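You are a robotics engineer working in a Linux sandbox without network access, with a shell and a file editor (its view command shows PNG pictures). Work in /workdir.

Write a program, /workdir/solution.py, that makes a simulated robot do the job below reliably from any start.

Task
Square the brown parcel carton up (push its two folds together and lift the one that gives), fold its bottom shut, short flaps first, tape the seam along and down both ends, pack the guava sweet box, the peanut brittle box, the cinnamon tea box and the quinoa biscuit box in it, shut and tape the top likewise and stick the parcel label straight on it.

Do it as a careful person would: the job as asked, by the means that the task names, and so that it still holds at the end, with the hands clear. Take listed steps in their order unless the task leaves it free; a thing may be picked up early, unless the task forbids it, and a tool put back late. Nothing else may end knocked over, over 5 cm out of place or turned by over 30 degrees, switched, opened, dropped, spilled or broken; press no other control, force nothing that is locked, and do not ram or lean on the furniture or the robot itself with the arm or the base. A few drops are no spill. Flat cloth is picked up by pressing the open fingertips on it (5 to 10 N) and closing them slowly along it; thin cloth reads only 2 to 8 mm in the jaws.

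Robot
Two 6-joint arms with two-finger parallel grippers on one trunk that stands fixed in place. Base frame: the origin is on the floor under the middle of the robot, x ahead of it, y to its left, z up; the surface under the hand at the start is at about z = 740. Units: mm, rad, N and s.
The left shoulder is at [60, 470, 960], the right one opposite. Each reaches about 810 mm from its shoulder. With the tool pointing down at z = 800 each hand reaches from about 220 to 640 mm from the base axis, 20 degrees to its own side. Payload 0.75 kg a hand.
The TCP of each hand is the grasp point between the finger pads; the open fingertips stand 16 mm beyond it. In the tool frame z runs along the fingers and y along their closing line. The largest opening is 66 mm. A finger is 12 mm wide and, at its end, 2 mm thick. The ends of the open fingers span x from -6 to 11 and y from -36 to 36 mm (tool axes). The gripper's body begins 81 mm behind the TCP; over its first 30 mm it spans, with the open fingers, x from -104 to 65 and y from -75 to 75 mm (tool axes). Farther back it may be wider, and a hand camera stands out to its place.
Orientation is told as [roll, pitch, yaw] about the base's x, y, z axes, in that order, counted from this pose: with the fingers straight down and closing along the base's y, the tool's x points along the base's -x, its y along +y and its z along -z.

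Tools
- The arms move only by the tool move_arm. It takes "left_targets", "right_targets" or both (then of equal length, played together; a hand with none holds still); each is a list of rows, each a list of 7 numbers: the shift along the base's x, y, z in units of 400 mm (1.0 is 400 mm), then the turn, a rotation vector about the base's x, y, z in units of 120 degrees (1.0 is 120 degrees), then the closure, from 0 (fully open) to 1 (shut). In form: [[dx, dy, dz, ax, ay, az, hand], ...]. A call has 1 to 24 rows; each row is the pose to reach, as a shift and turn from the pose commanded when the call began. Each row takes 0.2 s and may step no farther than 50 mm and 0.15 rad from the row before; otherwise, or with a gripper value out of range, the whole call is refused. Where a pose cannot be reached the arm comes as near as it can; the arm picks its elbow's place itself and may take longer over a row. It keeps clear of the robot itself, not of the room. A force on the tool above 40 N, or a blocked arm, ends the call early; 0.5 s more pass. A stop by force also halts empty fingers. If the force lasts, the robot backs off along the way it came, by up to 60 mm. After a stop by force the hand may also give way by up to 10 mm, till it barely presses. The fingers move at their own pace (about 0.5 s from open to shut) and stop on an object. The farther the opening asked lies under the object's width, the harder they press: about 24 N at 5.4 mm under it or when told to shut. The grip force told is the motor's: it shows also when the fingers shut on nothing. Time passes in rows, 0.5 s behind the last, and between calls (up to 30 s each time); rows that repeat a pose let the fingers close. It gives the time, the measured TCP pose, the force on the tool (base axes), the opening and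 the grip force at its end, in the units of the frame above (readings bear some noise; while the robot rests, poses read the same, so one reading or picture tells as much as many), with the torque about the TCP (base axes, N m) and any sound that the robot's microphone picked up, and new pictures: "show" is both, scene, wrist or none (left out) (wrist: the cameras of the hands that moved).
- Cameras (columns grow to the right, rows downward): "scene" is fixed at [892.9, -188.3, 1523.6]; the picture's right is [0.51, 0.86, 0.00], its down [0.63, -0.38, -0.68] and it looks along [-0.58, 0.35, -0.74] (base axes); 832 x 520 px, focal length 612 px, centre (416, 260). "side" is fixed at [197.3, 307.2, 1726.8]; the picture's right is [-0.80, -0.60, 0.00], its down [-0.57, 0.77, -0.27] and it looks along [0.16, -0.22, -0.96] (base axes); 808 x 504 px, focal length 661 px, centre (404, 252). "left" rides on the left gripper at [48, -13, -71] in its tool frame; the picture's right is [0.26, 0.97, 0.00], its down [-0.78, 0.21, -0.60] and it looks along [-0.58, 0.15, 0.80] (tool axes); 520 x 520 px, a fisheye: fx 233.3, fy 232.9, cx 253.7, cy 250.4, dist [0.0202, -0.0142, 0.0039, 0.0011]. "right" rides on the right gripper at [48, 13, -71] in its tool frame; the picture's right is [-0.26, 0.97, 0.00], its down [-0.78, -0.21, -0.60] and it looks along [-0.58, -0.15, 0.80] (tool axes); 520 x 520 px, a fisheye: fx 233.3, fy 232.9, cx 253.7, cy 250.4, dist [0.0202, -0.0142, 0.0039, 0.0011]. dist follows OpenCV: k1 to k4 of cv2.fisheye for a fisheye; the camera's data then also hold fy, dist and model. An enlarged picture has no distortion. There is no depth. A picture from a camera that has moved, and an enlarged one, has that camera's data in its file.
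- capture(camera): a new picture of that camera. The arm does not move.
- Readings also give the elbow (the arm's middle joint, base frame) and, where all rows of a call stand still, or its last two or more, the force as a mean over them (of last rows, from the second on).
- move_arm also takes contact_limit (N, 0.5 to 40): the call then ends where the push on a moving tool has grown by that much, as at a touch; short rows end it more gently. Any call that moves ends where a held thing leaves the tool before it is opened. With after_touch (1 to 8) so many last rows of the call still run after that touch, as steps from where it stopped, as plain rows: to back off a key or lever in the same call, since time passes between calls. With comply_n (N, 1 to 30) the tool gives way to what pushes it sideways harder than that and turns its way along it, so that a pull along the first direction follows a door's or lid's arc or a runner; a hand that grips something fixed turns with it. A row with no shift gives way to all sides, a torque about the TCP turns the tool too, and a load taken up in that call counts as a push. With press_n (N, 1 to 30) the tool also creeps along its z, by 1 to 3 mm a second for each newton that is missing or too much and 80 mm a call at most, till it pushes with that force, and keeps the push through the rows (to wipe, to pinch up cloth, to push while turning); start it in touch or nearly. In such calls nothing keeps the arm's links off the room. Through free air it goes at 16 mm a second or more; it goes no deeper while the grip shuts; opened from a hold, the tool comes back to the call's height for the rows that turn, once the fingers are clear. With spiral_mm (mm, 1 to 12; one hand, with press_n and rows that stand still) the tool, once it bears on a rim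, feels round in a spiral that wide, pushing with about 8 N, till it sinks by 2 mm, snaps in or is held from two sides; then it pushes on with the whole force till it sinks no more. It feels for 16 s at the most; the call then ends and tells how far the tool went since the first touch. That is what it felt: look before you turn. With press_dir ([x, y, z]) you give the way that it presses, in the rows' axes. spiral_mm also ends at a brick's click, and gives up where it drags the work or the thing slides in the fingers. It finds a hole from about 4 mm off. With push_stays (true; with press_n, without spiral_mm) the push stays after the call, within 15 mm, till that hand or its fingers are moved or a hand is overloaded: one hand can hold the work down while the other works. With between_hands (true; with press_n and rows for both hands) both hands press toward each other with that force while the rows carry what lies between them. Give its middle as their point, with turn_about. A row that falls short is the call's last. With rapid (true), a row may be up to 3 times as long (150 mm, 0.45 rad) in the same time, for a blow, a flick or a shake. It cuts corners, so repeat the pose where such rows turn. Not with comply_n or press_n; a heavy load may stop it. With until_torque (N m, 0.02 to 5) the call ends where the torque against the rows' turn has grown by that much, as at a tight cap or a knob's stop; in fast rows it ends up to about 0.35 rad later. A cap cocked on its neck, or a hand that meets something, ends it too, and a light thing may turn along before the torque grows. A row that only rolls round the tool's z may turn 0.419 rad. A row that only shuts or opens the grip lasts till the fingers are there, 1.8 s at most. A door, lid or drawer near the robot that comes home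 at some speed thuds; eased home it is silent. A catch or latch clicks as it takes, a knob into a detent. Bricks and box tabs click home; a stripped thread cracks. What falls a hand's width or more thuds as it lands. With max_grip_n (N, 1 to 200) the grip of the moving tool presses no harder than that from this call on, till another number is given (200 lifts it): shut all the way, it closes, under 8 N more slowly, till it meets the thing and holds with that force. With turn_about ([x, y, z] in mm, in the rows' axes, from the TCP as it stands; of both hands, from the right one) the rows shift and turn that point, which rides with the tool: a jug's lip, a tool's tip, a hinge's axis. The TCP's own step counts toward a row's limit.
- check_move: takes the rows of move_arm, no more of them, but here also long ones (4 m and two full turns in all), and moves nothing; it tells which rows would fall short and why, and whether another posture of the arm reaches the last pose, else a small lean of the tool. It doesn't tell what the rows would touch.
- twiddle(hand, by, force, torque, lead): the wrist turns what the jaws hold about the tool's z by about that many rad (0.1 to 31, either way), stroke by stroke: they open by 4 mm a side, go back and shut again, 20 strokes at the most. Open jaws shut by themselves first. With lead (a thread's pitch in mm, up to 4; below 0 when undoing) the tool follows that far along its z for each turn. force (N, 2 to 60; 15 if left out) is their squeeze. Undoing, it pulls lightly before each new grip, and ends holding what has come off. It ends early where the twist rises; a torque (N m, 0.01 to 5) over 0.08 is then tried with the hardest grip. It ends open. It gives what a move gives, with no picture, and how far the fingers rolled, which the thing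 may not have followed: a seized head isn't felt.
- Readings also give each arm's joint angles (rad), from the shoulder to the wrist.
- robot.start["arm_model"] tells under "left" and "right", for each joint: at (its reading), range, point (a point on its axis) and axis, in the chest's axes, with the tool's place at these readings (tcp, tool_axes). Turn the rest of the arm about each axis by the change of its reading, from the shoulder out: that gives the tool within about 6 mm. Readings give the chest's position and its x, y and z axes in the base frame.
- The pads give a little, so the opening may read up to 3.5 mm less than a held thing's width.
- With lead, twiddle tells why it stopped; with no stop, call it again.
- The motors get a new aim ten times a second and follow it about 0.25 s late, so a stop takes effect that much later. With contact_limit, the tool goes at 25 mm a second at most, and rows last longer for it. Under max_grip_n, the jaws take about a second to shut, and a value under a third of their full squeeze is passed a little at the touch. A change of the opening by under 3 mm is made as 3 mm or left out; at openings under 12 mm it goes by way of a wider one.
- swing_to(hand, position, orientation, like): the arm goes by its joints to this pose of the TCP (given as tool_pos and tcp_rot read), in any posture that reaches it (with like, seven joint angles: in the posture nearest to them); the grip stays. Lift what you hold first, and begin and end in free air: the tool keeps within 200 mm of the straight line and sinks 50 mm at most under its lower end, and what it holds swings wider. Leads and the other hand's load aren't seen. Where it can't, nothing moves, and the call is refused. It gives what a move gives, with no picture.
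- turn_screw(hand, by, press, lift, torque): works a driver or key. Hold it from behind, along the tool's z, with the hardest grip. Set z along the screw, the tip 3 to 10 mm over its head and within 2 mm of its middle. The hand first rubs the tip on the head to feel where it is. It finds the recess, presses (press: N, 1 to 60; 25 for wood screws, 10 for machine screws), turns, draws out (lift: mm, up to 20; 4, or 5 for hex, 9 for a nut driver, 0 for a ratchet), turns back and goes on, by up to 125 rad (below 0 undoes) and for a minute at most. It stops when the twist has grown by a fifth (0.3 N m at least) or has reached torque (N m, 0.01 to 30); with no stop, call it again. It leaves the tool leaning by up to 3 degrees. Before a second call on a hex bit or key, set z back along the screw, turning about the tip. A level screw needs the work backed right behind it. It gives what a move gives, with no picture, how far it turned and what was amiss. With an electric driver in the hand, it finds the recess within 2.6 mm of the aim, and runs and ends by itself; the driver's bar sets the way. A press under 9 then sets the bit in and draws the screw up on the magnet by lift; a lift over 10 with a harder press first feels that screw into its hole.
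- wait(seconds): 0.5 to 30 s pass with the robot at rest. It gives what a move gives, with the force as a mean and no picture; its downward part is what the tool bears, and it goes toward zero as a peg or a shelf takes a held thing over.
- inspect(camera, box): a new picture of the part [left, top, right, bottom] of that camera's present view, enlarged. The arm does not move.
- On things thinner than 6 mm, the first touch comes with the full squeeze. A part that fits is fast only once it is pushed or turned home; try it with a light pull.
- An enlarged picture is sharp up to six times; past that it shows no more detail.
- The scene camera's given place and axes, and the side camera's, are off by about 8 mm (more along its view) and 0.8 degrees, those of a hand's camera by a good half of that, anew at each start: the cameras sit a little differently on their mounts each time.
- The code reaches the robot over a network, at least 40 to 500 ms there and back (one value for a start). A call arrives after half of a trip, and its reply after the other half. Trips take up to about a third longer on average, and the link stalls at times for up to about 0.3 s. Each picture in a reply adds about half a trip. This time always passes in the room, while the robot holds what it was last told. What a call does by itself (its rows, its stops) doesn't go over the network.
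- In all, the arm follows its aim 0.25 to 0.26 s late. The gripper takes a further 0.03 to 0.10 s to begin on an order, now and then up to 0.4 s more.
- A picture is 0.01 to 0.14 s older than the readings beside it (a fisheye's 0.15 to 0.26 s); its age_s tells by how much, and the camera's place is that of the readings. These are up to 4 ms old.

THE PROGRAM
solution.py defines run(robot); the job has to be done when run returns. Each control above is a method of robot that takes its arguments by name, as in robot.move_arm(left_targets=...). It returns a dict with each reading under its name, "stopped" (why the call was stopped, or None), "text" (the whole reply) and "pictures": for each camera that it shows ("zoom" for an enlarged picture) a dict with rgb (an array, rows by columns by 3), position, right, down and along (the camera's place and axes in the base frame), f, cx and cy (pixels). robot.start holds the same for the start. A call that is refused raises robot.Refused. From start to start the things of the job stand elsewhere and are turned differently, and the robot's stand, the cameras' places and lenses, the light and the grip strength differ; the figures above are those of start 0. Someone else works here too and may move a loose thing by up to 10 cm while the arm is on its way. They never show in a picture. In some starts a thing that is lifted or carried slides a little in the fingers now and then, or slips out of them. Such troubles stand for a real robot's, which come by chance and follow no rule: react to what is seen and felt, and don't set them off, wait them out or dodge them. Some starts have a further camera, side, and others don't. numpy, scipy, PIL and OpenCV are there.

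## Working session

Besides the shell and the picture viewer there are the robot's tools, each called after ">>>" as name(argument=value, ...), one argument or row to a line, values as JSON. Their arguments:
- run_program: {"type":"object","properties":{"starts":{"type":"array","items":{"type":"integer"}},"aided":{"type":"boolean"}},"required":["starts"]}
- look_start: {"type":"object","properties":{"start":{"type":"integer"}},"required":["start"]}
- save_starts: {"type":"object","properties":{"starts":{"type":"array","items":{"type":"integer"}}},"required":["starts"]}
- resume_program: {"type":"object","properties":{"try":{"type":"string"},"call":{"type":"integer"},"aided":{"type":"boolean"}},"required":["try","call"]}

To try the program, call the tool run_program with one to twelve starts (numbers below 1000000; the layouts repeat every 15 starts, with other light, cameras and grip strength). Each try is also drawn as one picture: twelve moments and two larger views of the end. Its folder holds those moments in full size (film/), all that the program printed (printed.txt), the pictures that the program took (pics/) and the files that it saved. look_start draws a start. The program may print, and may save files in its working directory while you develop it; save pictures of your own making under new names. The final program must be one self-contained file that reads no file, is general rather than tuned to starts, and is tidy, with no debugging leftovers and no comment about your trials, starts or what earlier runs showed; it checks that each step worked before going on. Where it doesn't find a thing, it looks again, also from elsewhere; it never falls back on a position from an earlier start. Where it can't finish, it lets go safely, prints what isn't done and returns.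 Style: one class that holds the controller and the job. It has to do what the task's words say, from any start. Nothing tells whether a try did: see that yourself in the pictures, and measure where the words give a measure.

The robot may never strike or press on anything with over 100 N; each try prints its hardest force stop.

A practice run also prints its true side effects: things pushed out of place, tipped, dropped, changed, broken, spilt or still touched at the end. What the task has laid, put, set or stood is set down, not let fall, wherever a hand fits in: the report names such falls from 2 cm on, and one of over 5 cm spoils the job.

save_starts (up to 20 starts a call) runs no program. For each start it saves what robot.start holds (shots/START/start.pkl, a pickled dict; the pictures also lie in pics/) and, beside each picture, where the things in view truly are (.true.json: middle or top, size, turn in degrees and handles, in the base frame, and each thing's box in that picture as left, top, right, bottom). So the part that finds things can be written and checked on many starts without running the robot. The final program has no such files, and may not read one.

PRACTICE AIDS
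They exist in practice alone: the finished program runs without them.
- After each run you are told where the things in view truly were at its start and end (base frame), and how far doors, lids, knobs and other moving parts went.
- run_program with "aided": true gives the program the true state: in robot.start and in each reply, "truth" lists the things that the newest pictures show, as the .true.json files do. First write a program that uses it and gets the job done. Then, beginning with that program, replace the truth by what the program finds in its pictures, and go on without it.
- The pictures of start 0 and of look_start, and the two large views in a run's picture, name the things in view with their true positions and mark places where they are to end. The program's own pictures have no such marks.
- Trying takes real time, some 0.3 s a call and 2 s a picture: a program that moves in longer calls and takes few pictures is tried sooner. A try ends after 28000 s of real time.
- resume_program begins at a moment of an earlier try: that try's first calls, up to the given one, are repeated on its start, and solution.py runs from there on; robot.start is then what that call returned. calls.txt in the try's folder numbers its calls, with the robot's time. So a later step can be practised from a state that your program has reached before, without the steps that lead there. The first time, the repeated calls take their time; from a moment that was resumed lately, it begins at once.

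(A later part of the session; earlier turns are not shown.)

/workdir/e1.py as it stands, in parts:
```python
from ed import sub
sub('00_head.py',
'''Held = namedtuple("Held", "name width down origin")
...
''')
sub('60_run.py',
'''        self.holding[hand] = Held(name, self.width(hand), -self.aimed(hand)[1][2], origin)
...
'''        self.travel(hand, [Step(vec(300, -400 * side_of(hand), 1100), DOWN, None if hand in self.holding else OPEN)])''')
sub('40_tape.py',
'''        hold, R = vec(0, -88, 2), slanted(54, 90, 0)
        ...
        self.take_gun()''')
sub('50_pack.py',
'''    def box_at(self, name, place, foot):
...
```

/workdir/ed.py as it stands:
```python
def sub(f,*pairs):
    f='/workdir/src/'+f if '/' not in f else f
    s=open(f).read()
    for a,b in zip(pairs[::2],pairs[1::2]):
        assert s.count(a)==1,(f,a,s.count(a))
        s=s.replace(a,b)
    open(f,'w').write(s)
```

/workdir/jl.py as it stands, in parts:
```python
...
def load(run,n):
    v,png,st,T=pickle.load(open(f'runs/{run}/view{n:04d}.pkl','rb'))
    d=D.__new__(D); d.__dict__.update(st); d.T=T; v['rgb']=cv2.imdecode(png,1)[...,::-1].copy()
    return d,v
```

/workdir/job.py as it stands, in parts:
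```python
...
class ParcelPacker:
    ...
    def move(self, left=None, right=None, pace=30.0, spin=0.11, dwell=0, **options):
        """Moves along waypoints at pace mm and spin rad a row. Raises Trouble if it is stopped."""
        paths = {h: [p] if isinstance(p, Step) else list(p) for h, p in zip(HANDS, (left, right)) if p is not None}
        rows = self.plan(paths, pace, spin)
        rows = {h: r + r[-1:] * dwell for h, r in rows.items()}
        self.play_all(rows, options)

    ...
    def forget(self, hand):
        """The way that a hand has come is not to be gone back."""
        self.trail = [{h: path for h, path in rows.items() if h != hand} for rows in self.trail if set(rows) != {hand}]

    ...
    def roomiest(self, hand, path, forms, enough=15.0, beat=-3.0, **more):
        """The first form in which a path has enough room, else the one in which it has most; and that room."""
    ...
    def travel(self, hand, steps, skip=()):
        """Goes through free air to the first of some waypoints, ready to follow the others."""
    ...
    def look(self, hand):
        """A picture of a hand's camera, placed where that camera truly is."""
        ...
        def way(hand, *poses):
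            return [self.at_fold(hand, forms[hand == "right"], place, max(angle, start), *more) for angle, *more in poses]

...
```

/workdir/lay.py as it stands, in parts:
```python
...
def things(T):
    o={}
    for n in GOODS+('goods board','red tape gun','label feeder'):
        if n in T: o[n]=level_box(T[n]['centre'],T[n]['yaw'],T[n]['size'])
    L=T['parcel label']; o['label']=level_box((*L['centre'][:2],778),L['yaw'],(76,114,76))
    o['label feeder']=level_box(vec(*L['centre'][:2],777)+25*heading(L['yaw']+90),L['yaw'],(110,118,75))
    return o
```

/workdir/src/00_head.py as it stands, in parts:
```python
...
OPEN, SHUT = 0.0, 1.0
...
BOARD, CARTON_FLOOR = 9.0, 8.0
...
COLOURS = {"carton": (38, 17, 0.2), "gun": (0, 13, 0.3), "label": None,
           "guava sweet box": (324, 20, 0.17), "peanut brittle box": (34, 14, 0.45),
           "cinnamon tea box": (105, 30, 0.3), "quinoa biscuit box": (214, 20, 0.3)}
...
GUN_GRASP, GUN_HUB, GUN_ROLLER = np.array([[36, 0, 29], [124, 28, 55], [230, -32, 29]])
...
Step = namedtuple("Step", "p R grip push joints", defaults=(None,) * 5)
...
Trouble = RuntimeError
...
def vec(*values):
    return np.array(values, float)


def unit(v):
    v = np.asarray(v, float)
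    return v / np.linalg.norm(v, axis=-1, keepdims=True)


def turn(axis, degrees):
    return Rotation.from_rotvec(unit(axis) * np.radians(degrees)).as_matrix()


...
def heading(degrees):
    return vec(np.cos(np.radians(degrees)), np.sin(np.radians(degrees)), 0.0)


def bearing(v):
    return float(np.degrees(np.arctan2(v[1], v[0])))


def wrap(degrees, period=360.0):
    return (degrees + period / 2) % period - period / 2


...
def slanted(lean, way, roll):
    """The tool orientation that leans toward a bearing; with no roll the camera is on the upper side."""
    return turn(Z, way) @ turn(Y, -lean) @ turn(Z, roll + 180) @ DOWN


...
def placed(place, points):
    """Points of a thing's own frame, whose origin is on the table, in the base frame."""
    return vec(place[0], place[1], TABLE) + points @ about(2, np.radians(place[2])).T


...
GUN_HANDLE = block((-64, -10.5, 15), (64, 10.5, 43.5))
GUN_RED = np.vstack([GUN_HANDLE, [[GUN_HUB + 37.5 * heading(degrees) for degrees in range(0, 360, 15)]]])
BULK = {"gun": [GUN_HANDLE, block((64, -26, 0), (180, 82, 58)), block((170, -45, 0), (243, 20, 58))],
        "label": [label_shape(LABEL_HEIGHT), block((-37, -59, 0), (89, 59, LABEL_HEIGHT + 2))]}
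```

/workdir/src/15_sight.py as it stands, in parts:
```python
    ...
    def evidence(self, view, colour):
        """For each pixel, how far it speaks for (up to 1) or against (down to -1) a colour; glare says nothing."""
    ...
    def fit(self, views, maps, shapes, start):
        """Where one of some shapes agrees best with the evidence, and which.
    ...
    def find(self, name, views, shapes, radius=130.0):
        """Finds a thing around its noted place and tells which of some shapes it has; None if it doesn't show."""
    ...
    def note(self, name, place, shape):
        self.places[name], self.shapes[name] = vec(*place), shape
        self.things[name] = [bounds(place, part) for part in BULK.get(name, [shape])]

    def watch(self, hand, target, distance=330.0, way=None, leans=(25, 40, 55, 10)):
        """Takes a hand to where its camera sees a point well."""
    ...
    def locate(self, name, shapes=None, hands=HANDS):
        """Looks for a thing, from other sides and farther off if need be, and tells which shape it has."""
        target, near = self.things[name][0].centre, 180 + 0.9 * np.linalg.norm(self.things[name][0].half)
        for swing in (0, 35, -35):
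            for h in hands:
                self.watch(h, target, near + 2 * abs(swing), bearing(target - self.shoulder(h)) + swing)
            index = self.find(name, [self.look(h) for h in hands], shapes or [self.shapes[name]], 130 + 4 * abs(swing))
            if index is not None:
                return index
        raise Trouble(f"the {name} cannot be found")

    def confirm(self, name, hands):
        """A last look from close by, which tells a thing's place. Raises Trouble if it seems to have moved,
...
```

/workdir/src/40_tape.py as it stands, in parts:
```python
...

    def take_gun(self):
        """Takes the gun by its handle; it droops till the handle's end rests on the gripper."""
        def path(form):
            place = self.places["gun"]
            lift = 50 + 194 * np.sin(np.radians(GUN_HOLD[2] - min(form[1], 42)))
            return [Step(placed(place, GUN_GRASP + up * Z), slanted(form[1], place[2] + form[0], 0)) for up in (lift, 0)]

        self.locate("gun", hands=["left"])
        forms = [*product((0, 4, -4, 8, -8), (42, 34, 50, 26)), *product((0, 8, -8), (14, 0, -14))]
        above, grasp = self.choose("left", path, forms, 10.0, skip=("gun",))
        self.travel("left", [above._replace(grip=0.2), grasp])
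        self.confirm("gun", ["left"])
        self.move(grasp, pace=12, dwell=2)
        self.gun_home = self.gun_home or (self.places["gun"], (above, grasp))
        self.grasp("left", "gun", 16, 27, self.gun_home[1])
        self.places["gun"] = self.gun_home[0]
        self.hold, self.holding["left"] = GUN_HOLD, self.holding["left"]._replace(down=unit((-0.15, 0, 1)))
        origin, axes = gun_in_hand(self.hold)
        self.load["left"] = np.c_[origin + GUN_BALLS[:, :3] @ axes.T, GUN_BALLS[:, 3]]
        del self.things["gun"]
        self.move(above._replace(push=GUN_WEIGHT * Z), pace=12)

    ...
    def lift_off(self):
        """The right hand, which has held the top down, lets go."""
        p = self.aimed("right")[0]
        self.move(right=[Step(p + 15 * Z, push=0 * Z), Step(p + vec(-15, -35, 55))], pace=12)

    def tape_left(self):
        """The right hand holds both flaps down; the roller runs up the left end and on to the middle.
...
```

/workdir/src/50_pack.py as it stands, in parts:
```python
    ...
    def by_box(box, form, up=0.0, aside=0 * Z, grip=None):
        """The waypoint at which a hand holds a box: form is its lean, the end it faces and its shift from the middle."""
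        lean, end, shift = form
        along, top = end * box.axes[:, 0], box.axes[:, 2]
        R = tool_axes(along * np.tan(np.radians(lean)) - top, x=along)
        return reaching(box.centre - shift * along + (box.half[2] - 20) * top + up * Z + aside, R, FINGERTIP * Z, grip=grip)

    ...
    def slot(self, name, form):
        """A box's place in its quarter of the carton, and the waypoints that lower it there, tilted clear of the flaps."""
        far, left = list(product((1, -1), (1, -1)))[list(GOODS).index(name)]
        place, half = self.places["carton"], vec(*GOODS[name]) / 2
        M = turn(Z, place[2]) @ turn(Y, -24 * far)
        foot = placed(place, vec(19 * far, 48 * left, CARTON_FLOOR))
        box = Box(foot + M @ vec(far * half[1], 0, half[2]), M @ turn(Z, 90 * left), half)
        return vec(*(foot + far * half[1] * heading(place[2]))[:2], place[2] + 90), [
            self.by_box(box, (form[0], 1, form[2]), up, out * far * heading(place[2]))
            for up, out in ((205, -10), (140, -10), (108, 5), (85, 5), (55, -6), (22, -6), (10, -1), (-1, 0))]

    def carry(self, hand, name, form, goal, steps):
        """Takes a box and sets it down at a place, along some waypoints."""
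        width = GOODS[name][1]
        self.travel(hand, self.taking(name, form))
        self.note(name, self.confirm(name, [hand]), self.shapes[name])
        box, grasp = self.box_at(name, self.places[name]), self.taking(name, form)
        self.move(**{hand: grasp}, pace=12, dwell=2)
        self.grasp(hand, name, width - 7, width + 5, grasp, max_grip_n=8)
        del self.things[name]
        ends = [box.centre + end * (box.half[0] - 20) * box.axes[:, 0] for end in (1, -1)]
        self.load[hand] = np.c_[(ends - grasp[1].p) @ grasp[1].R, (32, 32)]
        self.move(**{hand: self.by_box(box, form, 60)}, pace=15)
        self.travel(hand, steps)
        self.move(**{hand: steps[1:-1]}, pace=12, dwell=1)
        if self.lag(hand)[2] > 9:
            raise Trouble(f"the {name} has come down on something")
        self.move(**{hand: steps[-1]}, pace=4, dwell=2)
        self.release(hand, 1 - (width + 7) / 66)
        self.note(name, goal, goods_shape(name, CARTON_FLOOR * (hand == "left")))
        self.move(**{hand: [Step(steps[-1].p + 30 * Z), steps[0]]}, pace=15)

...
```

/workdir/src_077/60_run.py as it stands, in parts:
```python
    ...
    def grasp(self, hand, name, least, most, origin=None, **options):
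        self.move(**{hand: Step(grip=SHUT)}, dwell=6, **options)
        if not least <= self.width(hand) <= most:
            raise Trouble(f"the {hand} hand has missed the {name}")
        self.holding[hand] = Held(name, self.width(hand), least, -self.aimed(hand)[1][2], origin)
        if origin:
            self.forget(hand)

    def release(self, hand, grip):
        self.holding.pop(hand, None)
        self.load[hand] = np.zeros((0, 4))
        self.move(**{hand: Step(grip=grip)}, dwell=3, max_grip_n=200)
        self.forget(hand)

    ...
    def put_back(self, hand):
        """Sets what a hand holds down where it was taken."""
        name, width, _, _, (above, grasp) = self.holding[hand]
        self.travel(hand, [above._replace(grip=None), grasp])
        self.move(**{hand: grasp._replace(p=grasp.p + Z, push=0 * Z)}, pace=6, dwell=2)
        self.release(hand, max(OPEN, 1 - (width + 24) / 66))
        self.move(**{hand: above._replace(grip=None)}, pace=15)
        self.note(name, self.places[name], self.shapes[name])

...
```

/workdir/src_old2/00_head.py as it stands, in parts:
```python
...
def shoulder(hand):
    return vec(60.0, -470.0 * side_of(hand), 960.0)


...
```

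View /workdir/v/m.png

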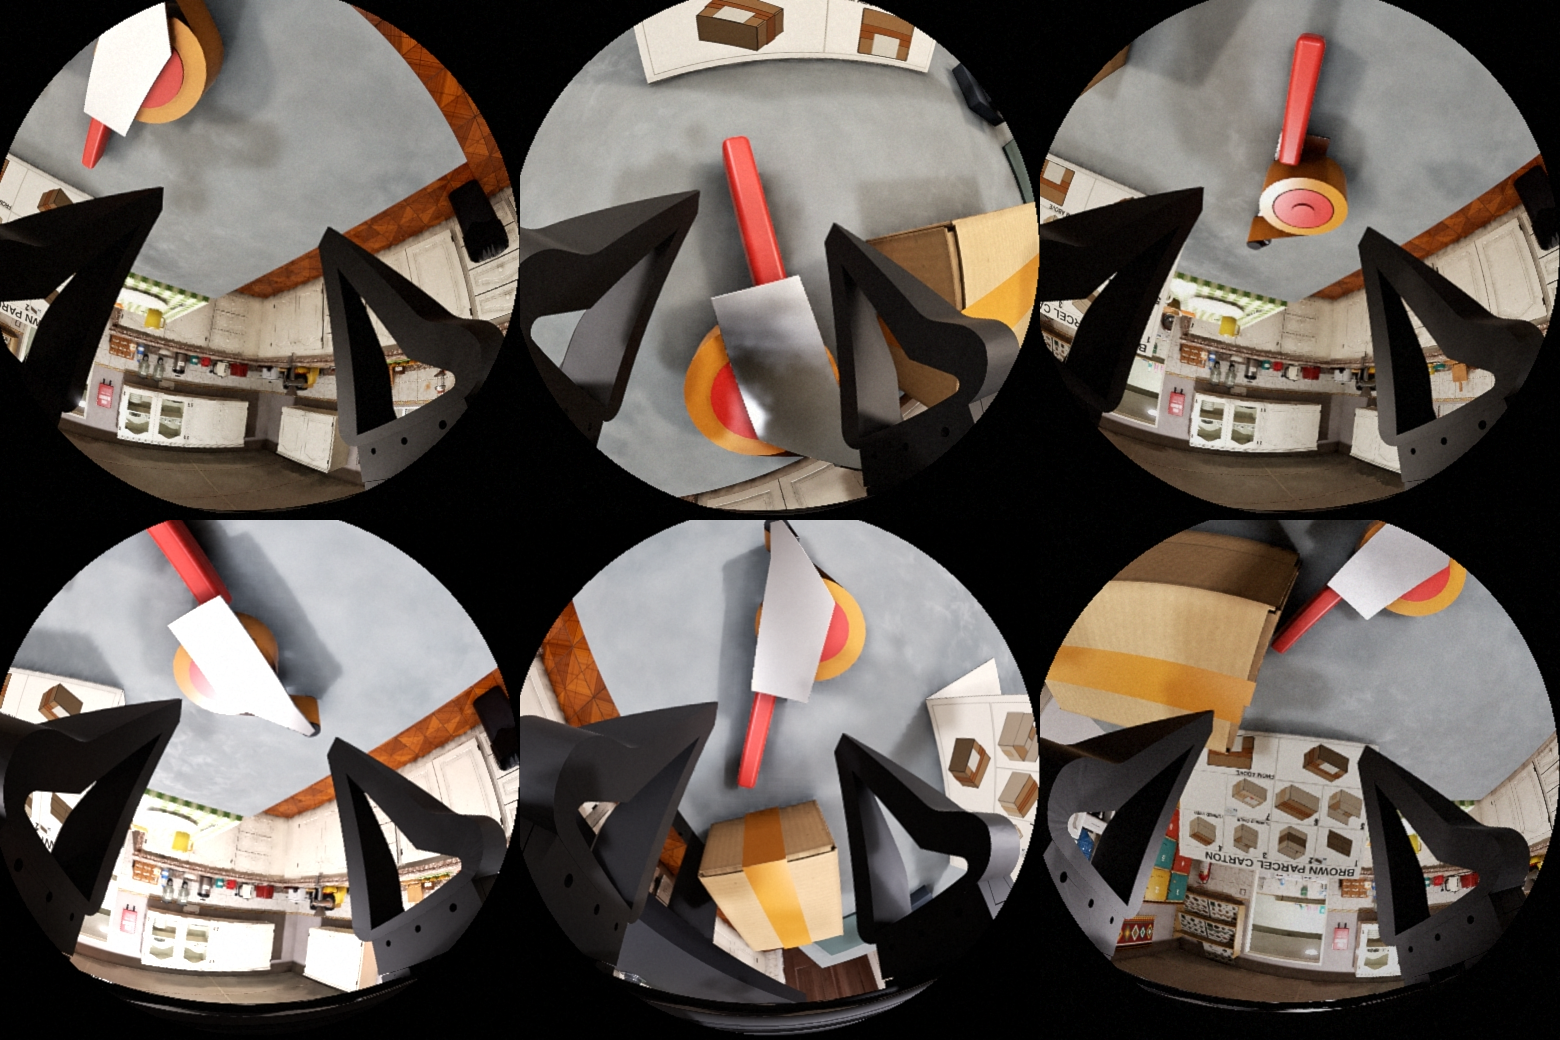

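```bash
cd /workdir && cat ed.py && python3 - <<'E'
from ed import sub
sub('00_head.py','''GUN_RED = np.vstack([GUN_HANDLE, [[GUN_HUB + 37.5 * heading(degrees) for degrees in range(0, 360, 15)]]])
''','''GUN_RED = np.vstack([GUN_HANDLE, [[GUN_HUB + 37.5 * heading(degrees) for degrees in range(0, 360, 15)]]])
# Upside down, its handle lies lower, and its plate hides most of the hub.
GUN_RED_OVER = np.vstack([GUN_HANDLE - 8 * Z, np.maximum(GUN_RED[-1:], vec(0, 44, 0)) * vec(1, -1, 1)])
''')
sub('40_tape.py','''    def take_gun(self):
        """Takes the gun''','''    def gun_is_over(self):
        """Finds the gun and the way that it points, and tells whether it lies upside down."""
        self.locate("gun", hands=["left"])
        self.watch("left", self.things["gun"][0].centre, 400)
        view, shapes = self.look("left"), [red * vec(end, end, 1) for red in (GUN_RED, GUN_RED_OVER) for end in (1, -1)]
        place, lie = self.fit([view], [self.evidence(view, COLOURS["gun"])], shapes, self.places["gun"])
        over, reversed_ = divmod(lie, 2)
        place = place if over else self.places["gun"]
        self.note("gun", (*place[:2], wrap(place[2] + 180 * reversed_)), GUN_HANDLE - 8 * over * Z)
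        return over

    def turn_gun_over(self):
        """Lifts the gun by its handle's end till it hangs, and lays it down at its own place on its other side."""
        place, home = self.places["gun"], self.gun_home[0]

        def lifting(form):
            lean, roll, back = form
            pinch, R = placed(place, vec(-38, 0, 24)), slanted(lean, place[2], roll)
            top = pinch + 320 * Z + back * unit((self.shoulder("left") - pinch) * vec(1, 1, 0))
            return [Step(pinch + 70 * Z, R, 0.2), Step(pinch, R), Step(top, R), Step(top, slanted(0, place[2], roll))]

        def laying(roll):
            return [Step(placed(home, vec(x, 0, z)), slanted(lean, home[2], roll))
                    for x, z, lean in ((20, 340, 0), (40, 330, 42), (40, 270, 42), (-10, 200, 42), (-38, 90, 42), (-38, 29, 42))]

        form = self.roomiest("left", lifting, product((35, 20, 0, -15), (180, 0), (0, 80)), 10.0, skip=("gun",))[1]
        if form is None:
            raise Trouble("the left hand has no room at the fallen gun")
        steps = lifting(form)
        self.travel("left", steps)
        self.confirm("gun", ["left"])
        self.move(steps[1], pace=12, dwell=2, contact_limit=20)
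        self.grasp("left", "gun", 16, 27, laying(180 - form[1]))
        self.places["gun"], self.load["left"] = home, np.array([[0, 0, z, 75] for z in (130, 220)])
        self.holding["left"] = self.holding["left"]._replace(down=Z)
        del self.things["gun"]
        self.move(steps[2:], pace=15, spin=0.08)
        self.put_back("left")

    def take_gun(self):
        """Takes the gun''')
sub('40_tape.py','''        self.locate("gun", hands=["left"])
        forms = [*product((0, 4''','''        if self.gun_is_over():
            self.turn_gun_over()
            if self.gun_is_over():
                raise Trouble("the tape gun lies upside down")
        forms = [*product((0, 4''')
sub('40_tape.py','''        self.move(grasp, pace=12, dwell=2)
        self.gun_home''','''        self.move(grasp, pace=12, dwell=2, contact_limit=20)
        self.gun_home''')
sub('40_tape.py','''        self.locate("gun", hands=["left"])
        if np.linalg.norm((self.places["gun"] - self.gun_home[0]) * vec(1, 1, 2)) < 35:
            return True
''','''        if not self.gun_is_over() and np.linalg.norm(wrap(self.places["gun"] - self.gun_home[0], vec(9e3, 9e3, 360)) * vec(1, 1, 2)) < 35:
            return True
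''')
sub('40_tape.py','''Step(p + vec(-15, -35, 55))], pace=12)
''','''Step(p + vec(-15, -35, 55))], pace=12)
        self.forget("right")
''')
sub('60_run.py','''        name, width, _, _, (above, grasp) = self.holding[hand]
        self.travel(hand, [above._replace(grip=None), grasp])
        self.move(**{hand: grasp._replace(p=grasp.p + Z, push=0 * Z)}, pace=6, dwell=2)
        self.release(hand, max(OPEN, 1 - (width + 24) / 66))
        self.move(**{hand: above._replace(grip=None)}, pace=15)
''','''        name, width, _, _, origin = self.holding[hand]
        *way, grasp = (step._replace(grip=None) for step in origin)
        self.travel(hand, [*way, grasp])
        self.move(**{hand: way}, pace=15, spin=0.08)
        self.move(**{hand: grasp._replace(p=grasp.p + Z, push=0 * Z)}, pace=6, dwell=2)
        self.release(hand, max(OPEN, 1 - (width + 24) / 66))
        self.move(**{hand: way[-1]}, pace=15)
''')
sub('50_pack.py','''        foot = placed(place, vec(19 * far, 48 * left, CARTON_FLOOR))''','''        foot = placed(place, vec(22 * far, 60 * left, CARTON_FLOOR))''')
sub('50_pack.py','''            self.by_box(box, (form[0], 1, form[2]), up, out * far * heading(place[2]))
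            for up, out in ((205, -10), (140, -10), (108, 5), (85, 5), (55, -6), (22, -6), (10, -1), (-1, 0))]''','''            self.by_box(box, (form[0], 1, form[2]), up, turn(Z, place[2]) @ vec(x * far, y * left, 0))
            for up, x, y in ((205, -13, -12), (140, -13, -12), (110, 3, -12), (75, 3, -12), (45, 0, 0), (10, 0, 0), (-1, 0, 0))]''')
sub('50_pack.py','''        self.move(**{hand: grasp}, pace=12, dwell=2)
        self.grasp(hand, name''','''        self.move(**{hand: grasp}, pace=12, dwell=2, contact_limit=20)
        self.grasp(hand, name''')
sub('50_pack.py','''[Step(steps[-1].p + 30 * Z), steps[0]]}''','''[Step(steps[-1].p + 30 * Z), Step(grip=max(OPEN, 1 - (width + 16) / 66)), steps[0]]}''')
sub('15_sight.py','''        for swing in (0, 35, -35):
            for h in hands:
                self.watch(h, target, near + 2 * abs(swing), bearing(target - self.shoulder(h)) + swing)
            index = self.find(name, [self.look(h) for h in hands], shapes or [self.shapes[name]], 130 + 4 * abs(swing))
''','''        for swing, farther in ((0, 0), (35, 70), (-35, 70), (0, 170)):
            for h in hands:
                self.watch(h, target, near + farther, bearing(target - self.shoulder(h)) + swing)
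            index = self.find(name, [self.look(h) for h in hands], shapes or [self.shapes[name]], 130 + 2 * farther)
''')
E
python3 build.py; grep -B2 -A25 -m1 "== 1 " runs/077_start34/log.txt | cut -c1-220; grep "slide" runs/077_start34/moves.txt | cut -c1-260
```

```text
def sub(f,*pairs):
    f='/workdir/src/'+f if '/' not in f else f
    s=open(f).read()
    for a,b in zip(pairs[::2],pairs[1::2]):
        assert s.count(a)==1,(f,a,s.count(a))
        s=s.replace(a,b)
    open(f,'w').write(s)
  30   surv cinnam 0 [447.2 -10.  -85. ] moved [  7.2 120.  -85. ] err [ 1.2  2.  -1. ] q84 s85 
  30   surv quinoa 0 [ 457.2 -120.8  -84.2] moved [ 17.2   9.2 -84.2] err [ 0.2  2.2 -0.2] q90 s90 
  30 == 1 square the carton t=42/139
  34   loca carton 0 [461.  253.8 -19. ] moved [-0.5  1.2  0. ] err [-0.3  1.4  0.1] q76 s98 wall 2/2 b:0,-0,0,0 t:?,-0,?,0
  34   slide [461.  253.8 -19. ] [400. 300. -33.]
  38   conf carton 0 [460.  250.5 -19.8] moved [-1.  -3.2 -0.8] err [-1.1 -1.9 -0.6] q57 s93 wall 2/2 b:0,-0,?,0 t:0,-0,?,?
  45   loca carton 0 [430.  275.4 -26. ] moved [-0.5 -1.5  0. ] err [-1.4 -1.   0.1] q80 s99 wall 2/2 b:0,-0,-0,0 t:?,-0,?,0
  45   slide [430.  275.4 -26. ] [400. 280. -33.]
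  49   conf carton 0 [430.5 274.4 -27. ] moved [ 0.5 -1.  -1. ] err [-0.9 -2.  -0.9] q59 s96 wall 2/2 b:0,-0,-0,0 t:0,-0,?,?
  56   loca carton 0 [399.  275.2 -33. ] moved [-1.  -4.8  0. ] err [-2.  -1.5 -0.4] q82 s99 wall 2/2 b:0,-0,-0,0 t:?,-0,?,0
  56   folds [399.  275.2 -33. ] 2 ((0, -90), (0, 90)) rooms 22 17
  62   conf carton 0 [393.8 280.5 -35.5] moved [-5.2  5.2 -2.5] err [-7.3  3.8 -2.9] q54 s98 wall 2/2 b:0,-0,-0,? t:0,-0,0,0
  85   loca carton 0 [306.4 195.  -42. ] moved [-75.8 -54.2  -9. ] err [-3.8 -1.8 -0.1] q80 s99 wall 2/2 b:0,0,0,-0 t:0,?,0,-0
  85   slide [306.4 195.  -42. ] [430. 290.   5.]
  85 TROUBLE the hands have no room to slide the carton [('square', 1030), ('slide', 86), ('slide', 1062)]
  89   loca carton 0 [306.6 195.  -41. ] moved [0.2 0.  1. ] err [-3.6 -1.8  0.9] q73 s91 wall 2/2 b:0,0,0,-0 t:?,?,0,-0
  89   slide [306.6 195.  -41. ] [430. 290.   5.]
  89 TROUBLE the hands have no room to slide the carton [('square', 1030), ('slide', 86), ('slide', 1062)]
  93   loca carton 0 [308.1 195.  -42.4] moved [ 1.5  0.  -1.4] err [-2.1 -1.8 -0.4] q74 s91 wall 2/2 b:0,0,0,-0 t:?,?,?,-0
  93   slide [308.1 195.  -42.4] [430. 290.   5.]
  93 TROUBLE the hands have no room to slide the carton [('square', 1030), ('slide', 86), ('slide', 1062)]
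  97   loca carton 0 [307.1 194.3 -41.5] moved [-1.  -0.8  0.9] err [-3.1 -2.5  0.4] q73 s91 wall 2/2 b:0,0,0,-0 t:?,?,?,-0
  97   slide [307.1 194.3 -41.5] [430. 290.   5.]
  97 TROUBLE the hands have no room to slide the carton [('square', 1030), ('slide', 86), ('slide', 1062)]
 101   loca carton 0 [307.6 195.3 -41.1] moved [0.5 1.  0.4] err [-2.6 -1.6  0.8] q72 s91 wall 2/2 b:0,0,0,-0 t:?,?,0,-0
 101   slide [307.6 195.3 -41.1] [430. 290.   5.]
 101 TROUBLE the hands have no room to slide the carton [('square', 1030), ('slide', 86), ('slide', 1062)]
 105   loca carton 0 [308.4 195.3 -41.1] moved [0.8 0.  0. ] err [-1.9 -1.6  0.8] q71 s92 wall 2/? b:0,0,0,-0 t:?,?,0,-0
39 slide 1066 | l [-17.5 195.7   9.8] lag [-2.4  0.7 -0.7] F [-2.1 -1.3  2.5] w 0.0 | r [ -16.  -196.7   14. ] lag [-1.  -1.7  0.5] F [-0.3 -7.   2.5] w 0.0 
40 slide 1067 | l [-27.7 206.2   4.9] lag [-0.1 -0.2  0.4] F [-5.2 -3.1  2.6] w 0.0 | r [ -73.8 -179.3    6.5] lag [ 1.1 -0.5 -1. ] F [ 0.2 10.8 -3.3] w 0.0 
41 slide 1068 | l [-28.  208.5  70. ] lag [-0.6  0.2 -2.5] F [ 0.2  0.5 -3.5] w 0.0 | r [ -74.4 -178.8   74. ] lag [ 0.7  2.  -1.5] F [ 0.4  0.4 -3.7] w 0.0 
50 slide 1066 | l [-16.7 194.2   8.9] lag [-1.6 -0.7 -1.6] F [-2.9 -1.1  1.9] w 0.0 | r [ -16.8 -196.1   13.7] lag [-1.8 -1.   0.2] F [ 0.4 -6.3  2.5] w 0.0 
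51 slide 1067 | l [-21.3 185.3   5.7] lag [-1.1 -0.1  1.2] F [-3.  -3.8  2.1] w 0.0 | r [ -67.3 -200.1    6.8] lag [ 0.2 -0.3 -0.7] F [-1.1 10.2 -3.3] w 0.0 
52 slide 1068 | l [-19.3 186.4  71.9] lag [ 0.7 -1.  -0.6] F [-0.1  0.  -3.8] w 0.0 | r [ -68.2 -202.9   75.2] lag [-0.4 -1.1 -0.3] F [-0.2  0.6 -4.8] w 0.0 
```

```bash
cd /workdir && sed -n '/^57 /,/^83 /p' runs/077_start34/moves.txt | cut -c1-230; echo; grep "both\|push_folds\|settle\|feel" runs/077_start31/moves.txt | cut -c1-230 | head -30; grep -h "folds" runs/07[5-7]_*/log.txt | grep -v "==" | cut -c1-120
```

```text
57 travel 684 | l [ -4.   98.6 190.4] lag [-1.7  0.4  0.3] F [-4.5 -1.6 -0.4] w 0.0 
58 travel 684 | l [  0.5 193.7  56.8] lag [ 0.5 -0.3  1.3] F [-3.7 -4.1  1.6] w 0.0 
59 travel 684 | r [-31.5 -84.6 269.4] lag [ 1.4 -0.3  0.7] F [ 0.4 -0.1  1.4] w 0.0 
60 travel 684 | r [   1.7 -200.1   64.3] lag [ 1.6 -0.1  0.3] F [0.4 0.4 1.2] w 0.0 
63 feel_table 704 | r [   0.6 -202.9    2.1] lag [ 0.5 -2.8  1.4] F [  3.7 -15.1  13.1] w 0.0 
64 feel_table 707 | r [   0.4 -202.5   25.6] lag [ 0.4 -2.3 -3.3] F [-0.8  5.1 -4. ] w 0.0 
65 settle 695 | r [  -2.  -193.1   10.3] lag [-1.9 -0.1  1.3] F [ 1.8 -5.9  1.7] w 0.0 
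66 settle 695 | r [  -0.1 -192.5    7.5] lag [-0.2  0.6 -1.5] F [ 1.4 -7.5  1.7] w 0.0 
67 settle 695 | r [   0.9 -193.2    9.4] lag [ 0.8 -0.3  0.4] F [ 1.8 -6.4  2.4] w 0.0 
68 push_folds 1104 | l [  0.4 195.3  10.1] lag [0.4 1.3 1.6] F [-2.9 -1.   2.5] w 0.0 
69 push_folds 1105 | l [ -1.  181.3   0.6] lag [-1.   3.3  0.1] F [ 4.6  4.7 -2.4] w 0.0 
70 both 1095 | l [ -0.6 179.3   1.4] lag [-0.5 -1.5  0.9] F [-2.7  4.6 -0.1] w 0.0 | r [   1.6 -189.7   11.1] lag [1.6 3.1 2. ] F [  2.3 -15.5   2.4] w 0.0 
71 both 1095 | l [  5.3 161.5   2.8] lag [  5.4 -17.2   2.1] F [4.2 9.5 2.7] w 0.0 | r [  10.1 -180.9   43.7] lag [10.1 10.6 11. ] F [-2.5  8.6 -3.9] w 0.0 
72 both 1095 | l [ -2.1 154.1   3. ] lag [-2.2  2.3  2.5] F [ 3.9  9.9 -0.6] w 0.0 | r [   6.8 -174.8  114.5] lag [ 6.9  1.5 -1.4] F [-1.1  7.8 -3.8] w 0.0 
73 both 1095 | l [ 0.8 74.8  2.9] lag [ 0.9 -6.1  2.3] F [2.9 4.2 0.1] w 0.0 | r [   4.8 -143.4  152.5] lag [ 4.8 -2.3 -7.1] F [ 1.6 -5.   1.6] w 0.0 
74 both 1095 | l [ 0.8 55.9 77.2] lag [  1.1 -12.8   1.1] F [ 5.3  2.8 -3.4] w 0.0 | r [   5.4 -143.3  152.2] lag [ 5.3 -1.2 -4.4] F [-0.4 -0.4  1.4] w 0.0 
75 both 1095 | l [ -1.   -7.8 171.4] lag [ -0.6 -12.7   1. ] F [ 2.3  1.4 -2.6] w 0.0 | r [   6.  -142.7  153.3] lag [ 5.9 -0.1 -1.5] F [ 1.  -0.5  1.4] w 0.0 
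76 both 1095 | l [ 2.1 56.5 88.3] lag [ 2.2 -7.1  0.6] F [-3.9 -2.6  1.9] w 0.0 | r [   5.7 -143.7  150.6] lag [ 5.6 -1.4 -5.4] F [ 0.  -1.3 -0.8] w 0.0 
77 both 1095 | l [ 1.2 76.2  1. ] lag [ 1.4 -4.7  0.4] F [-3.8 -2.6  3.9] w 0.0 | r [   1.8 -142.9  152.8] lag [ 1.9 -1.7 -6.7] F [-0.   0.2 -3.8] w 0.0 
78 both 1095 | l [  0.3 114.6  50.2] lag [ 0.3 -1.4 -0.3] F [ 1.   0.2 -3.1] w 0.0 | r [  -0.1 -177.2  206.4] lag [-0.  -1.2 -3.3] F [-1.7  6.4 -3.8] w 0.0 
79 travel 684 | l [ -3.8 108.6 250.3] lag [-0.1  0.7 -1. ] F [7.1 4.  0.6] w 65.6 
80 travel 684 | l [-39.9  32.1 303.7] lag [ 0.9  0.8 -0.6] F [5.6 1.3 1.7] w 65.6 
81 travel 684 | l [-71.6   1.6 338.6] lag [ 0.2 -0.  -0.4] F [3.6 0.4 2. ] w 65.6 
82 travel 684 | r [ -82.6 -123.8  297. ] lag [-1.1 -0.5 -1.2] F [ 1.8 -8.1 -0.5] w 65.6 
83 travel 684 | r [  21.6 -135.4  310.6] lag [-0.9 -0.5 -0.8] F [  1.4 -10.6  -3.8] w 65.6 

78 feel_table 704 | r [  -0.1 -201.6    1.1] lag [-0.1 -1.6  0.4] F [  2.1 -11.8  10. ] w 0.0 
79 feel_table 707 | r [  -0.7 -201.3   29.2] lag [-0.7 -1.3  0.1] F [-1.   8.3 -4. ] w 0.0 
80 settle 695 | r [  -1.6 -192.3   10.6] lag [-1.5  0.7  1.5] F [ 1.2 -7.1  2.2] w 0.0 
81 settle 695 | r [   1.4 -193.6    8.9] lag [ 1.3 -0.7 -0.1] F [ 1.4 -7.4  2.7] w 0.0 
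82 push_folds 1104 | l [  0.6 195.5   8.3] lag [ 0.6  1.6 -0.2] F [-5.2 -2.8  1.5] w 0.0 
83 push_folds 1105 | l [ -1.8 184.5   0.7] lag [-2.   6.5  0.2] F [ 4.7  7.  -1.6] w 0.0 
84 both 1095 | l [ -1.2 182.5   2.1] lag [-1.3  1.6  1.5] F [-2.   5.1  2.3] w 0.0 | r [  -0.6 -189.6   11. ] lag [-0.6  3.1  1.8] F [-1.1 -7.7  0.6] w 0.0 
85 both 1095 | l [ -1.2 178.8   0.6] lag [-1.3 -0.2  0. ] F [ 5.4 16.3 -0.6] w 0.0 | r [   0.1 -190.7   30.3] lag [ 0.1  1.2 -2.2] F [-1.9 -1.2 -4. ] w 0.0 
86 both 1095 | l [ -1.3 150.2   0.8] lag [-1.3 -1.5  0.3] F [ 4.1  9.7 -4.1] w 0.0 | r [  -1.  -177.3  113.2] lag [-0.9 -0.9 -2.7] F [-2.7  4.6 -2.5] w 0.0 
87 both 1095 | l [ 1.4 76.1  1.1] lag [ 1.5 -4.8  0.6] F [ 2.   4.  -3.5] w 0.0 | r [   0.8 -143.   154.3] lag [ 0.9 -2.  -5.3] F [ 0.5 -6.2  3.6] w 0.0 
88 both 1095 | l [ 0.8 60.1 76.5] lag [ 1.  -8.7  0.4] F [ 5.6  2.9 -4.9] w 0.0 | r [  -0.4 -142.4  153.9] lag [-0.3 -0.3 -2.9] F [-0.5  0.8  3. ] w 0.0 
89 both 1095 | l [ -1.5  14.6 169.4] lag [-1.7  9.4 -0.8] F [ 4.2 10.7 -1.3] w 0.0 | r [  -2.4 -144.2  152.1] lag [-2.4 -1.5 -2.7] F [-0.2 -6.5  1. ] w 0.0 
90 both 1095 | l [ 2.1 61.9 89. ] lag [ 2.1 -1.8  1.4] F [-3.5  0.4  1.5] w 0.0 | r [   1.1 -142.6  154. ] lag [ 1.1 -0.4 -2.1] F [-0.7  0.2  2.7] w 0.0 
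91 both 1095 | l [ 1.8 76.9  1.1] lag [ 2.  -4.1  0.6] F [-5.6 -3.3  5.7] w 0.0 | r [  -0.4 -142.2  155.4] lag [-0.3 -1.1 -4.3] F [-0.7  0.  -3.3] w 0.0 
92 both 1095 | l [  0.5 114.8  51.4] lag [ 0.5 -1.1  0.8] F [-0.3 -0.1 -3.7] w 0.0 | r [  -1.5 -177.6  205.6] lag [-1.3 -1.5 -4.1] F [-1.2  7.2 -2.7] w 0.0 
  60   folds [411.8 270.2 -33.2] 2 (-30, 0)
  56   folds [403.2 269.8 -25. ] 2 (30, -30)
  48   folds [420.  228.8 -25. ] 2 (30, -30)
  58   folds [412.1 296.8 -33. ] 2 (30, -30)
  71 TROUBLE a move was cut short (stopped in row 7 (right hand): the force on the tool passed its limit at 40 N (the re
  86   folds [416.6 297.2 -33.5] 2 (30, 0)
 110   folds [361.9 259.6 -21.5] 20 (0, -30)
 131   folds [342.6 143.6 -15.2] 20 (0, 30)
 152   folds [197.2 145.6 -71.4] 55 (0, 0)
 158 TROUBLE the right hand has come down on something [('square', 985), ('push_folds', 87), ('push_folds', 1048)]
  50   folds [419.  210.2   3.9] 2 (30, -30)
  47   folds [436.  216.  -23.8] 2 (-30, 30)
  82   folds [445.8 190.5  -4.9] 2 (30, 0)
  95 TROUBLE the folds do not give [('square', 985), ('push_folds', 87), ('push_folds', 1056)]
 132   folds [442.8 188.   -5. ] 2 (30, 0)
 147 TROUBLE the folds do not give [('square', 985), ('push_folds', 87), ('push_folds', 1056)]
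 196   folds [446.  189.   -5.5] 2 (30, 0)
 208 TROUBLE the folds do not give [('square', 985), ('push_folds', 87), ('push_folds', 1056)]
 228 FAILED square the carton the folds do not give
  48   folds [418.8 247.5 -14.5] 2 (-30, 0)
  48   folds [401.8 230.2 -25. ] 2 (30, -30)
  46   folds [423.1 239.8 -33.8] 2 (30, -30)
  34   folds [430.2 188.2   2.9] 2 (30, 30)
  47   folds [383.5 243.  -14.6] 2 (-30, 0)
  72   folds [424.2 160.8  38.2] 32 (0, 30)
  74 TROUBLE the right hand cannot reach [558.   4. 887.] [('square', 997), ('push_folds', 87), ('push_folds', 1062)]
  79   folds [424.9 162.   38. ] 32 (0, 30)
  81 TROUBLE the right hand cannot reach [558.   4. 887.] [('square', 997), ('push_folds', 87), ('push_folds', 1062)]
  86   folds [423.2 163.5  37.9] 32 (0, 30)
  88 TROUBLE the right hand cannot reach [556.   5. 887.] [('square', 997), ('push_folds', 87), ('push_folds', 1062)]
  93   folds [423.9 162.   37.8] 32 (0, 30)
  95 TROUBLE the right hand cannot reach [556.   4. 887.] [('square', 997), ('push_folds', 87), ('push_folds', 1062)]
 100   folds [423.7 162.8  38.2] 32 (0, 30)
 102 TROUBLE the right hand cannot reach [558.   6. 887.] [('square', 997), ('push_folds', 87), ('push_folds', 1062)]
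 107   folds [424.7 163.   38. ] 32 (0, 30)
 109 TROUBLE the right hand cannot reach [558.   5. 887.] [('square', 997), ('push_folds', 87), ('push_folds', 1062)]
 114   folds [423.4 163.5  37.8] 32 (0, 30)
 116 TROUBLE the right hand cannot reach [556.   5. 887.] [('square', 997), ('push_folds', 87), ('push_folds', 1062)]
  59   folds [411.2 299.2 -13.1] 2 (-30, 0)
  46   folds [380.5 218.8   4. ] 2 (-30, -30)
  63 TROUBLE the folds do not give [('square', 997), ('push_folds', 87), ('push_folds', 1075)]
  91   folds [379.  169.8   5.6] 2 (0, -30)
 140   folds [379.8 241.  -15. ] 2 (-30, 30)
 156 TROUBLE a move was cut short (stopped in row 8 (left hand): the arm was blocked (hand on something outside); the co
  50   folds [379.8 229.5   6.8] 2 (30, 0)
  58   folds [413. 276. -32.] 2 ((-30, 90), (-30, 90)) rooms 8 9
  71   folds [399.8 287.2 -32.2] 2 ((0, -90), (0, 90)) rooms 17 14
  59   folds [400.5 245.  -26. ] 2 ((-30, -90), (-30, 90)) rooms 7 12
  45   folds [467.2 231.5 -16.6] 2 ((-30, -90), (0, 90)) rooms 20 29
  56   folds [399.  275.2 -33. ] 2 ((0, -90), (0, 90)) rooms 22 17
  70   folds [412.  281.  -32.5] 2 ((0, -90), (0, 90)) rooms 40 12
  46   folds [415.  229.    4.4] 2 ((30, 90), (-30, 90)) rooms 15 18
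  59   folds [434.2 211.    4.5] 2 ((-30, 90), (-30, 90)) rooms 14 10
  45   folds [462.  212.2 -32.5] 2 ((0, -90), (-30, 90)) rooms 22 13
  59   folds [399.8 197.2 -24.5] 2 ((-30, -90), (-30, 90)) rooms 10 9
  46   folds [430.5 257.8 -14.9] 2 ((-30, 90), (0, -90)) rooms 17 14
  46   folds [396.  232.2 -24.5] 2 ((30, 90), (-30, 90)) rooms 13 12
```

View /workdir/runs/077_start34/film.png

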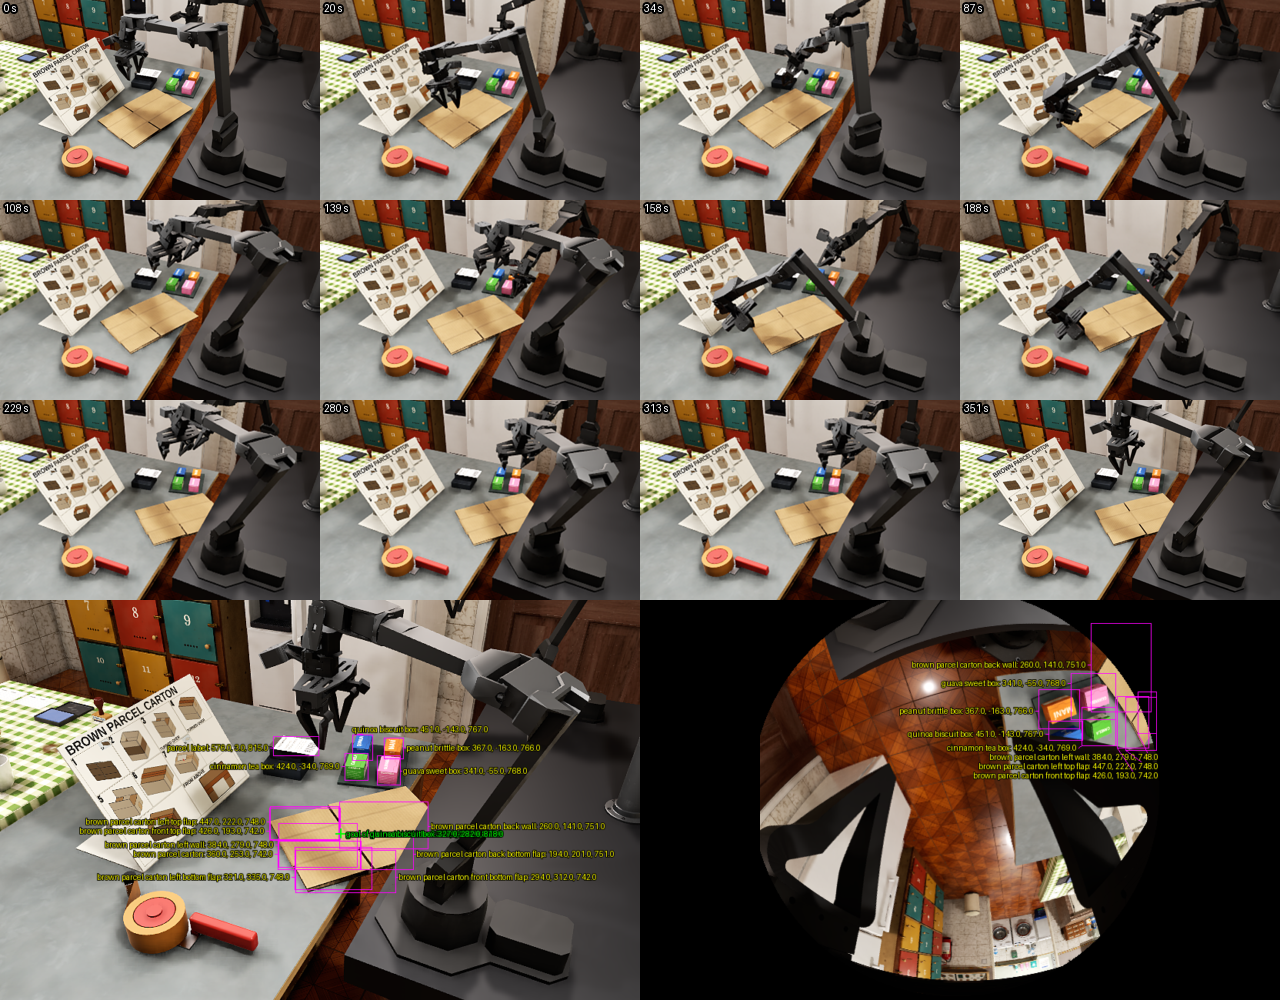

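```bash
cd /workdir && python3 - <<'E'
import re,glob,numpy as np
for f in sorted(glob.glob('runs/07[67]_*/moves.txt')):
    L=[l for l in open(f) if ' both ' in l][:9]; o=[]
    for l in L[:7]:
        v=[np.array(x.split(),float) for x in re.findall(r'\[([^\]]*)\]',l)]
        if len(v)<6: continue
        u=v[0]-v[3]; u/=np.linalg.norm(u); o.append('%5.1f (%4.1f %4.1f|%4.1f)'%((v[1]-v[4])@u,v[4][0],v[4][2],v[1][2]))
    print(f[5:16],*o)
E
```

```text
076_start17   1.0 (-0.5 -0.5| 0.5)   0.6 (-2.6 -4.5| 1.6)  -0.1 (-2.1 -0.6|-0.1)  -9.1 (-3.2 -7.4| 0.8)  -8.8 (-4.1 -8.6| 0.6)  -9.4 (-6.3 -6.9| 0.3)  -9.1 (-5.7 -8.0| 0.6)
076_start20   1.2 ( 2.0 -0.3| 0.7)   0.5 ( 1.4 -2.8| 0.5)  -0.6 (-1.6 -0.1|-0.7)  -4.8 (-2.5 -0.4|-0.3)  -9.0 (-2.9 -2.1|-0.1)  13.5 ( 9.9 -1.6|-2.2)  -6.1 (-1.6 -2.7| 0.4)
076_start21  -2.9 (-1.3 -0.0| 0.3)  -1.6 (-2.7 -4.6| 0.5) -17.8 (-12.3 -2.3| 0.9)  -4.4 (-2.5  1.9| 0.1) -43.2 (-20.7  6.2| 2.4)  -3.3 (-13.0 -0.1| 1.8)  -0.3 (-9.7 -4.7| 2.0)
076_start24  -0.8 ( 2.2 -0.8| 0.9)  -1.1 (-2.6 -4.9| 0.8)  -1.5 (-1.3 -3.0| 0.9) -10.8 (-4.4 -10.0| 2.5)  -4.0 (-4.7 -11.8| 2.4)  -9.1 (-11.7 -10.1| 4.6)  -9.1 (-7.6 -10.6| 1.9)
077_start30  -1.6 (-0.4  0.7| 0.8)  -2.0 (-0.5 -4.5| 1.0)  -3.2 ( 1.0 -3.6| 0.2)  -4.5 ( 4.1 -4.7| 0.2)  -7.6 ( 5.5 -2.4|-0.2)   9.9 ( 2.4 -1.5|-1.8)  -6.3 ( 5.1 -1.7| 1.7)
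077_start31  -1.5 (-0.6  1.8| 1.5)  -1.6 ( 0.1 -2.2| 0.0)  -1.5 (-0.9 -2.7| 0.3)  -5.7 ( 0.9 -5.3| 0.6)  -9.0 (-0.3 -2.9| 0.4)  11.0 (-2.4 -2.7|-0.8)  -2.4 ( 1.1 -2.1| 1.4)
077_start32  -0.4 (-0.3  0.5| 1.4)  -0.2 (-2.2 -3.3| 1.7)  -4.1 (-1.9 -1.3|-0.2)  -6.8 ( 0.2 -4.9| 0.4)  -9.1 ( 0.5 -2.3| 0.4)  10.1 ( 1.9 -2.0|-0.2)  -6.5 ( 1.3 -1.8| 1.0)
077_start33  -2.8 (-0.0  1.2| 4.3)  -2.2 (-0.8 -2.5| 4.8)  -5.6 (-4.6 -0.0| 0.2)  -9.5 (-2.9 -3.9|-0.4) -11.8 (-2.9 -1.5|-0.3)   9.5 ( 3.7 -1.5|-0.5)  -3.5 (-5.0 -0.4| 1.5)
077_start34  -4.6 ( 1.6  2.0| 0.9) -26.5 (10.1 11.0| 2.1)  -0.3 ( 6.9 -1.4| 2.5)  -8.4 ( 4.8 -7.1| 2.3) -12.7 ( 5.3 -4.4| 1.1) -11.8 ( 5.9 -1.5| 1.0)  -7.2 ( 5.6 -5.4| 0.6)
077_start35   1.6 (-2.1  0.2| 1.2)   1.3 (-1.2 -1.8| 0.3)  -0.0 ( 1.2  0.7| 0.2)  -7.1 ( 1.7 -5.1| 0.2)  -7.9 ( 2.1 -2.3|-1.4)  12.1 (-0.8 -2.0|-1.6)  -4.4 ( 2.3 -1.7| 0.8)
077_start36  -1.7 (-2.6  0.7| 0.1)  -1.4 (-3.9 -2.8| 0.4)  -4.6 (-4.6 -1.2| 0.0)  -9.5 (-6.0 -4.2| 0.5) -11.7 (-7.7 -1.4| 1.8)   9.4 ( 2.3 -2.5| 1.3)  -4.1 (-7.5 -2.1| 2.2)
077_start37   0.1 ( 1.0 -0.1| 0.3)   0.8 (-1.4 -3.8| 0.4)  -4.9 (-5.5  0.1|-0.7)  -7.1 (-7.2 -5.2|-0.1) -15.4 (-8.3 -3.2| 1.6)  11.0 ( 3.2 -2.9|-0.6) -10.1 (-8.6 -2.4| 2.1)
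077_start38  -1.6 ( 0.5  1.0| 3.5)  -1.4 ( 2.3 -0.8| 3.2)  -5.8 ( 2.0 -0.3| 3.2)  -7.0 ( 2.4 -4.9| 1.0)  -9.6 ( 4.3 -0.9| 0.9)  10.7 ( 3.7 -1.2| 0.0)  -8.6 ( 4.0 -1.8| 1.9)
077_start39  -0.6 (-1.5  0.2| 3.6)  -1.2 (-3.3 -1.6| 3.2)  -4.0 (-1.8 -2.8| 0.4)  -9.2 ( 0.4 -2.8| 1.6) -11.0 ( 0.7 -1.7| 1.7)   9.3 ( 2.4 -3.0| 0.5)  -3.4 ( 0.8 -2.8| 1.3)
077_start40  -1.5 (-0.4  0.9| 2.5)  -1.6 (-3.1 -4.0| 0.8)  -3.9 (-3.0 -2.3|-0.1)  -7.8 (-2.3 -5.0|-0.3) -11.0 (-2.5 -2.5| 1.2)  10.5 ( 0.7 -2.7|-0.8)  -5.3 (-3.7 -1.6| 0.8)
077_start41   3.1 (-0.7 -0.8| 1.3)   2.4 ( 1.7 -4.6| 1.2)   3.5 (-3.4 -2.7| 0.6)  -2.4 (-1.5 -4.3| 0.8)  -9.2 (-1.2 -1.8| 0.5)  11.6 (-0.8 -1.7|-3.7)  -3.2 (-0.5 -1.4| 1.2)
```

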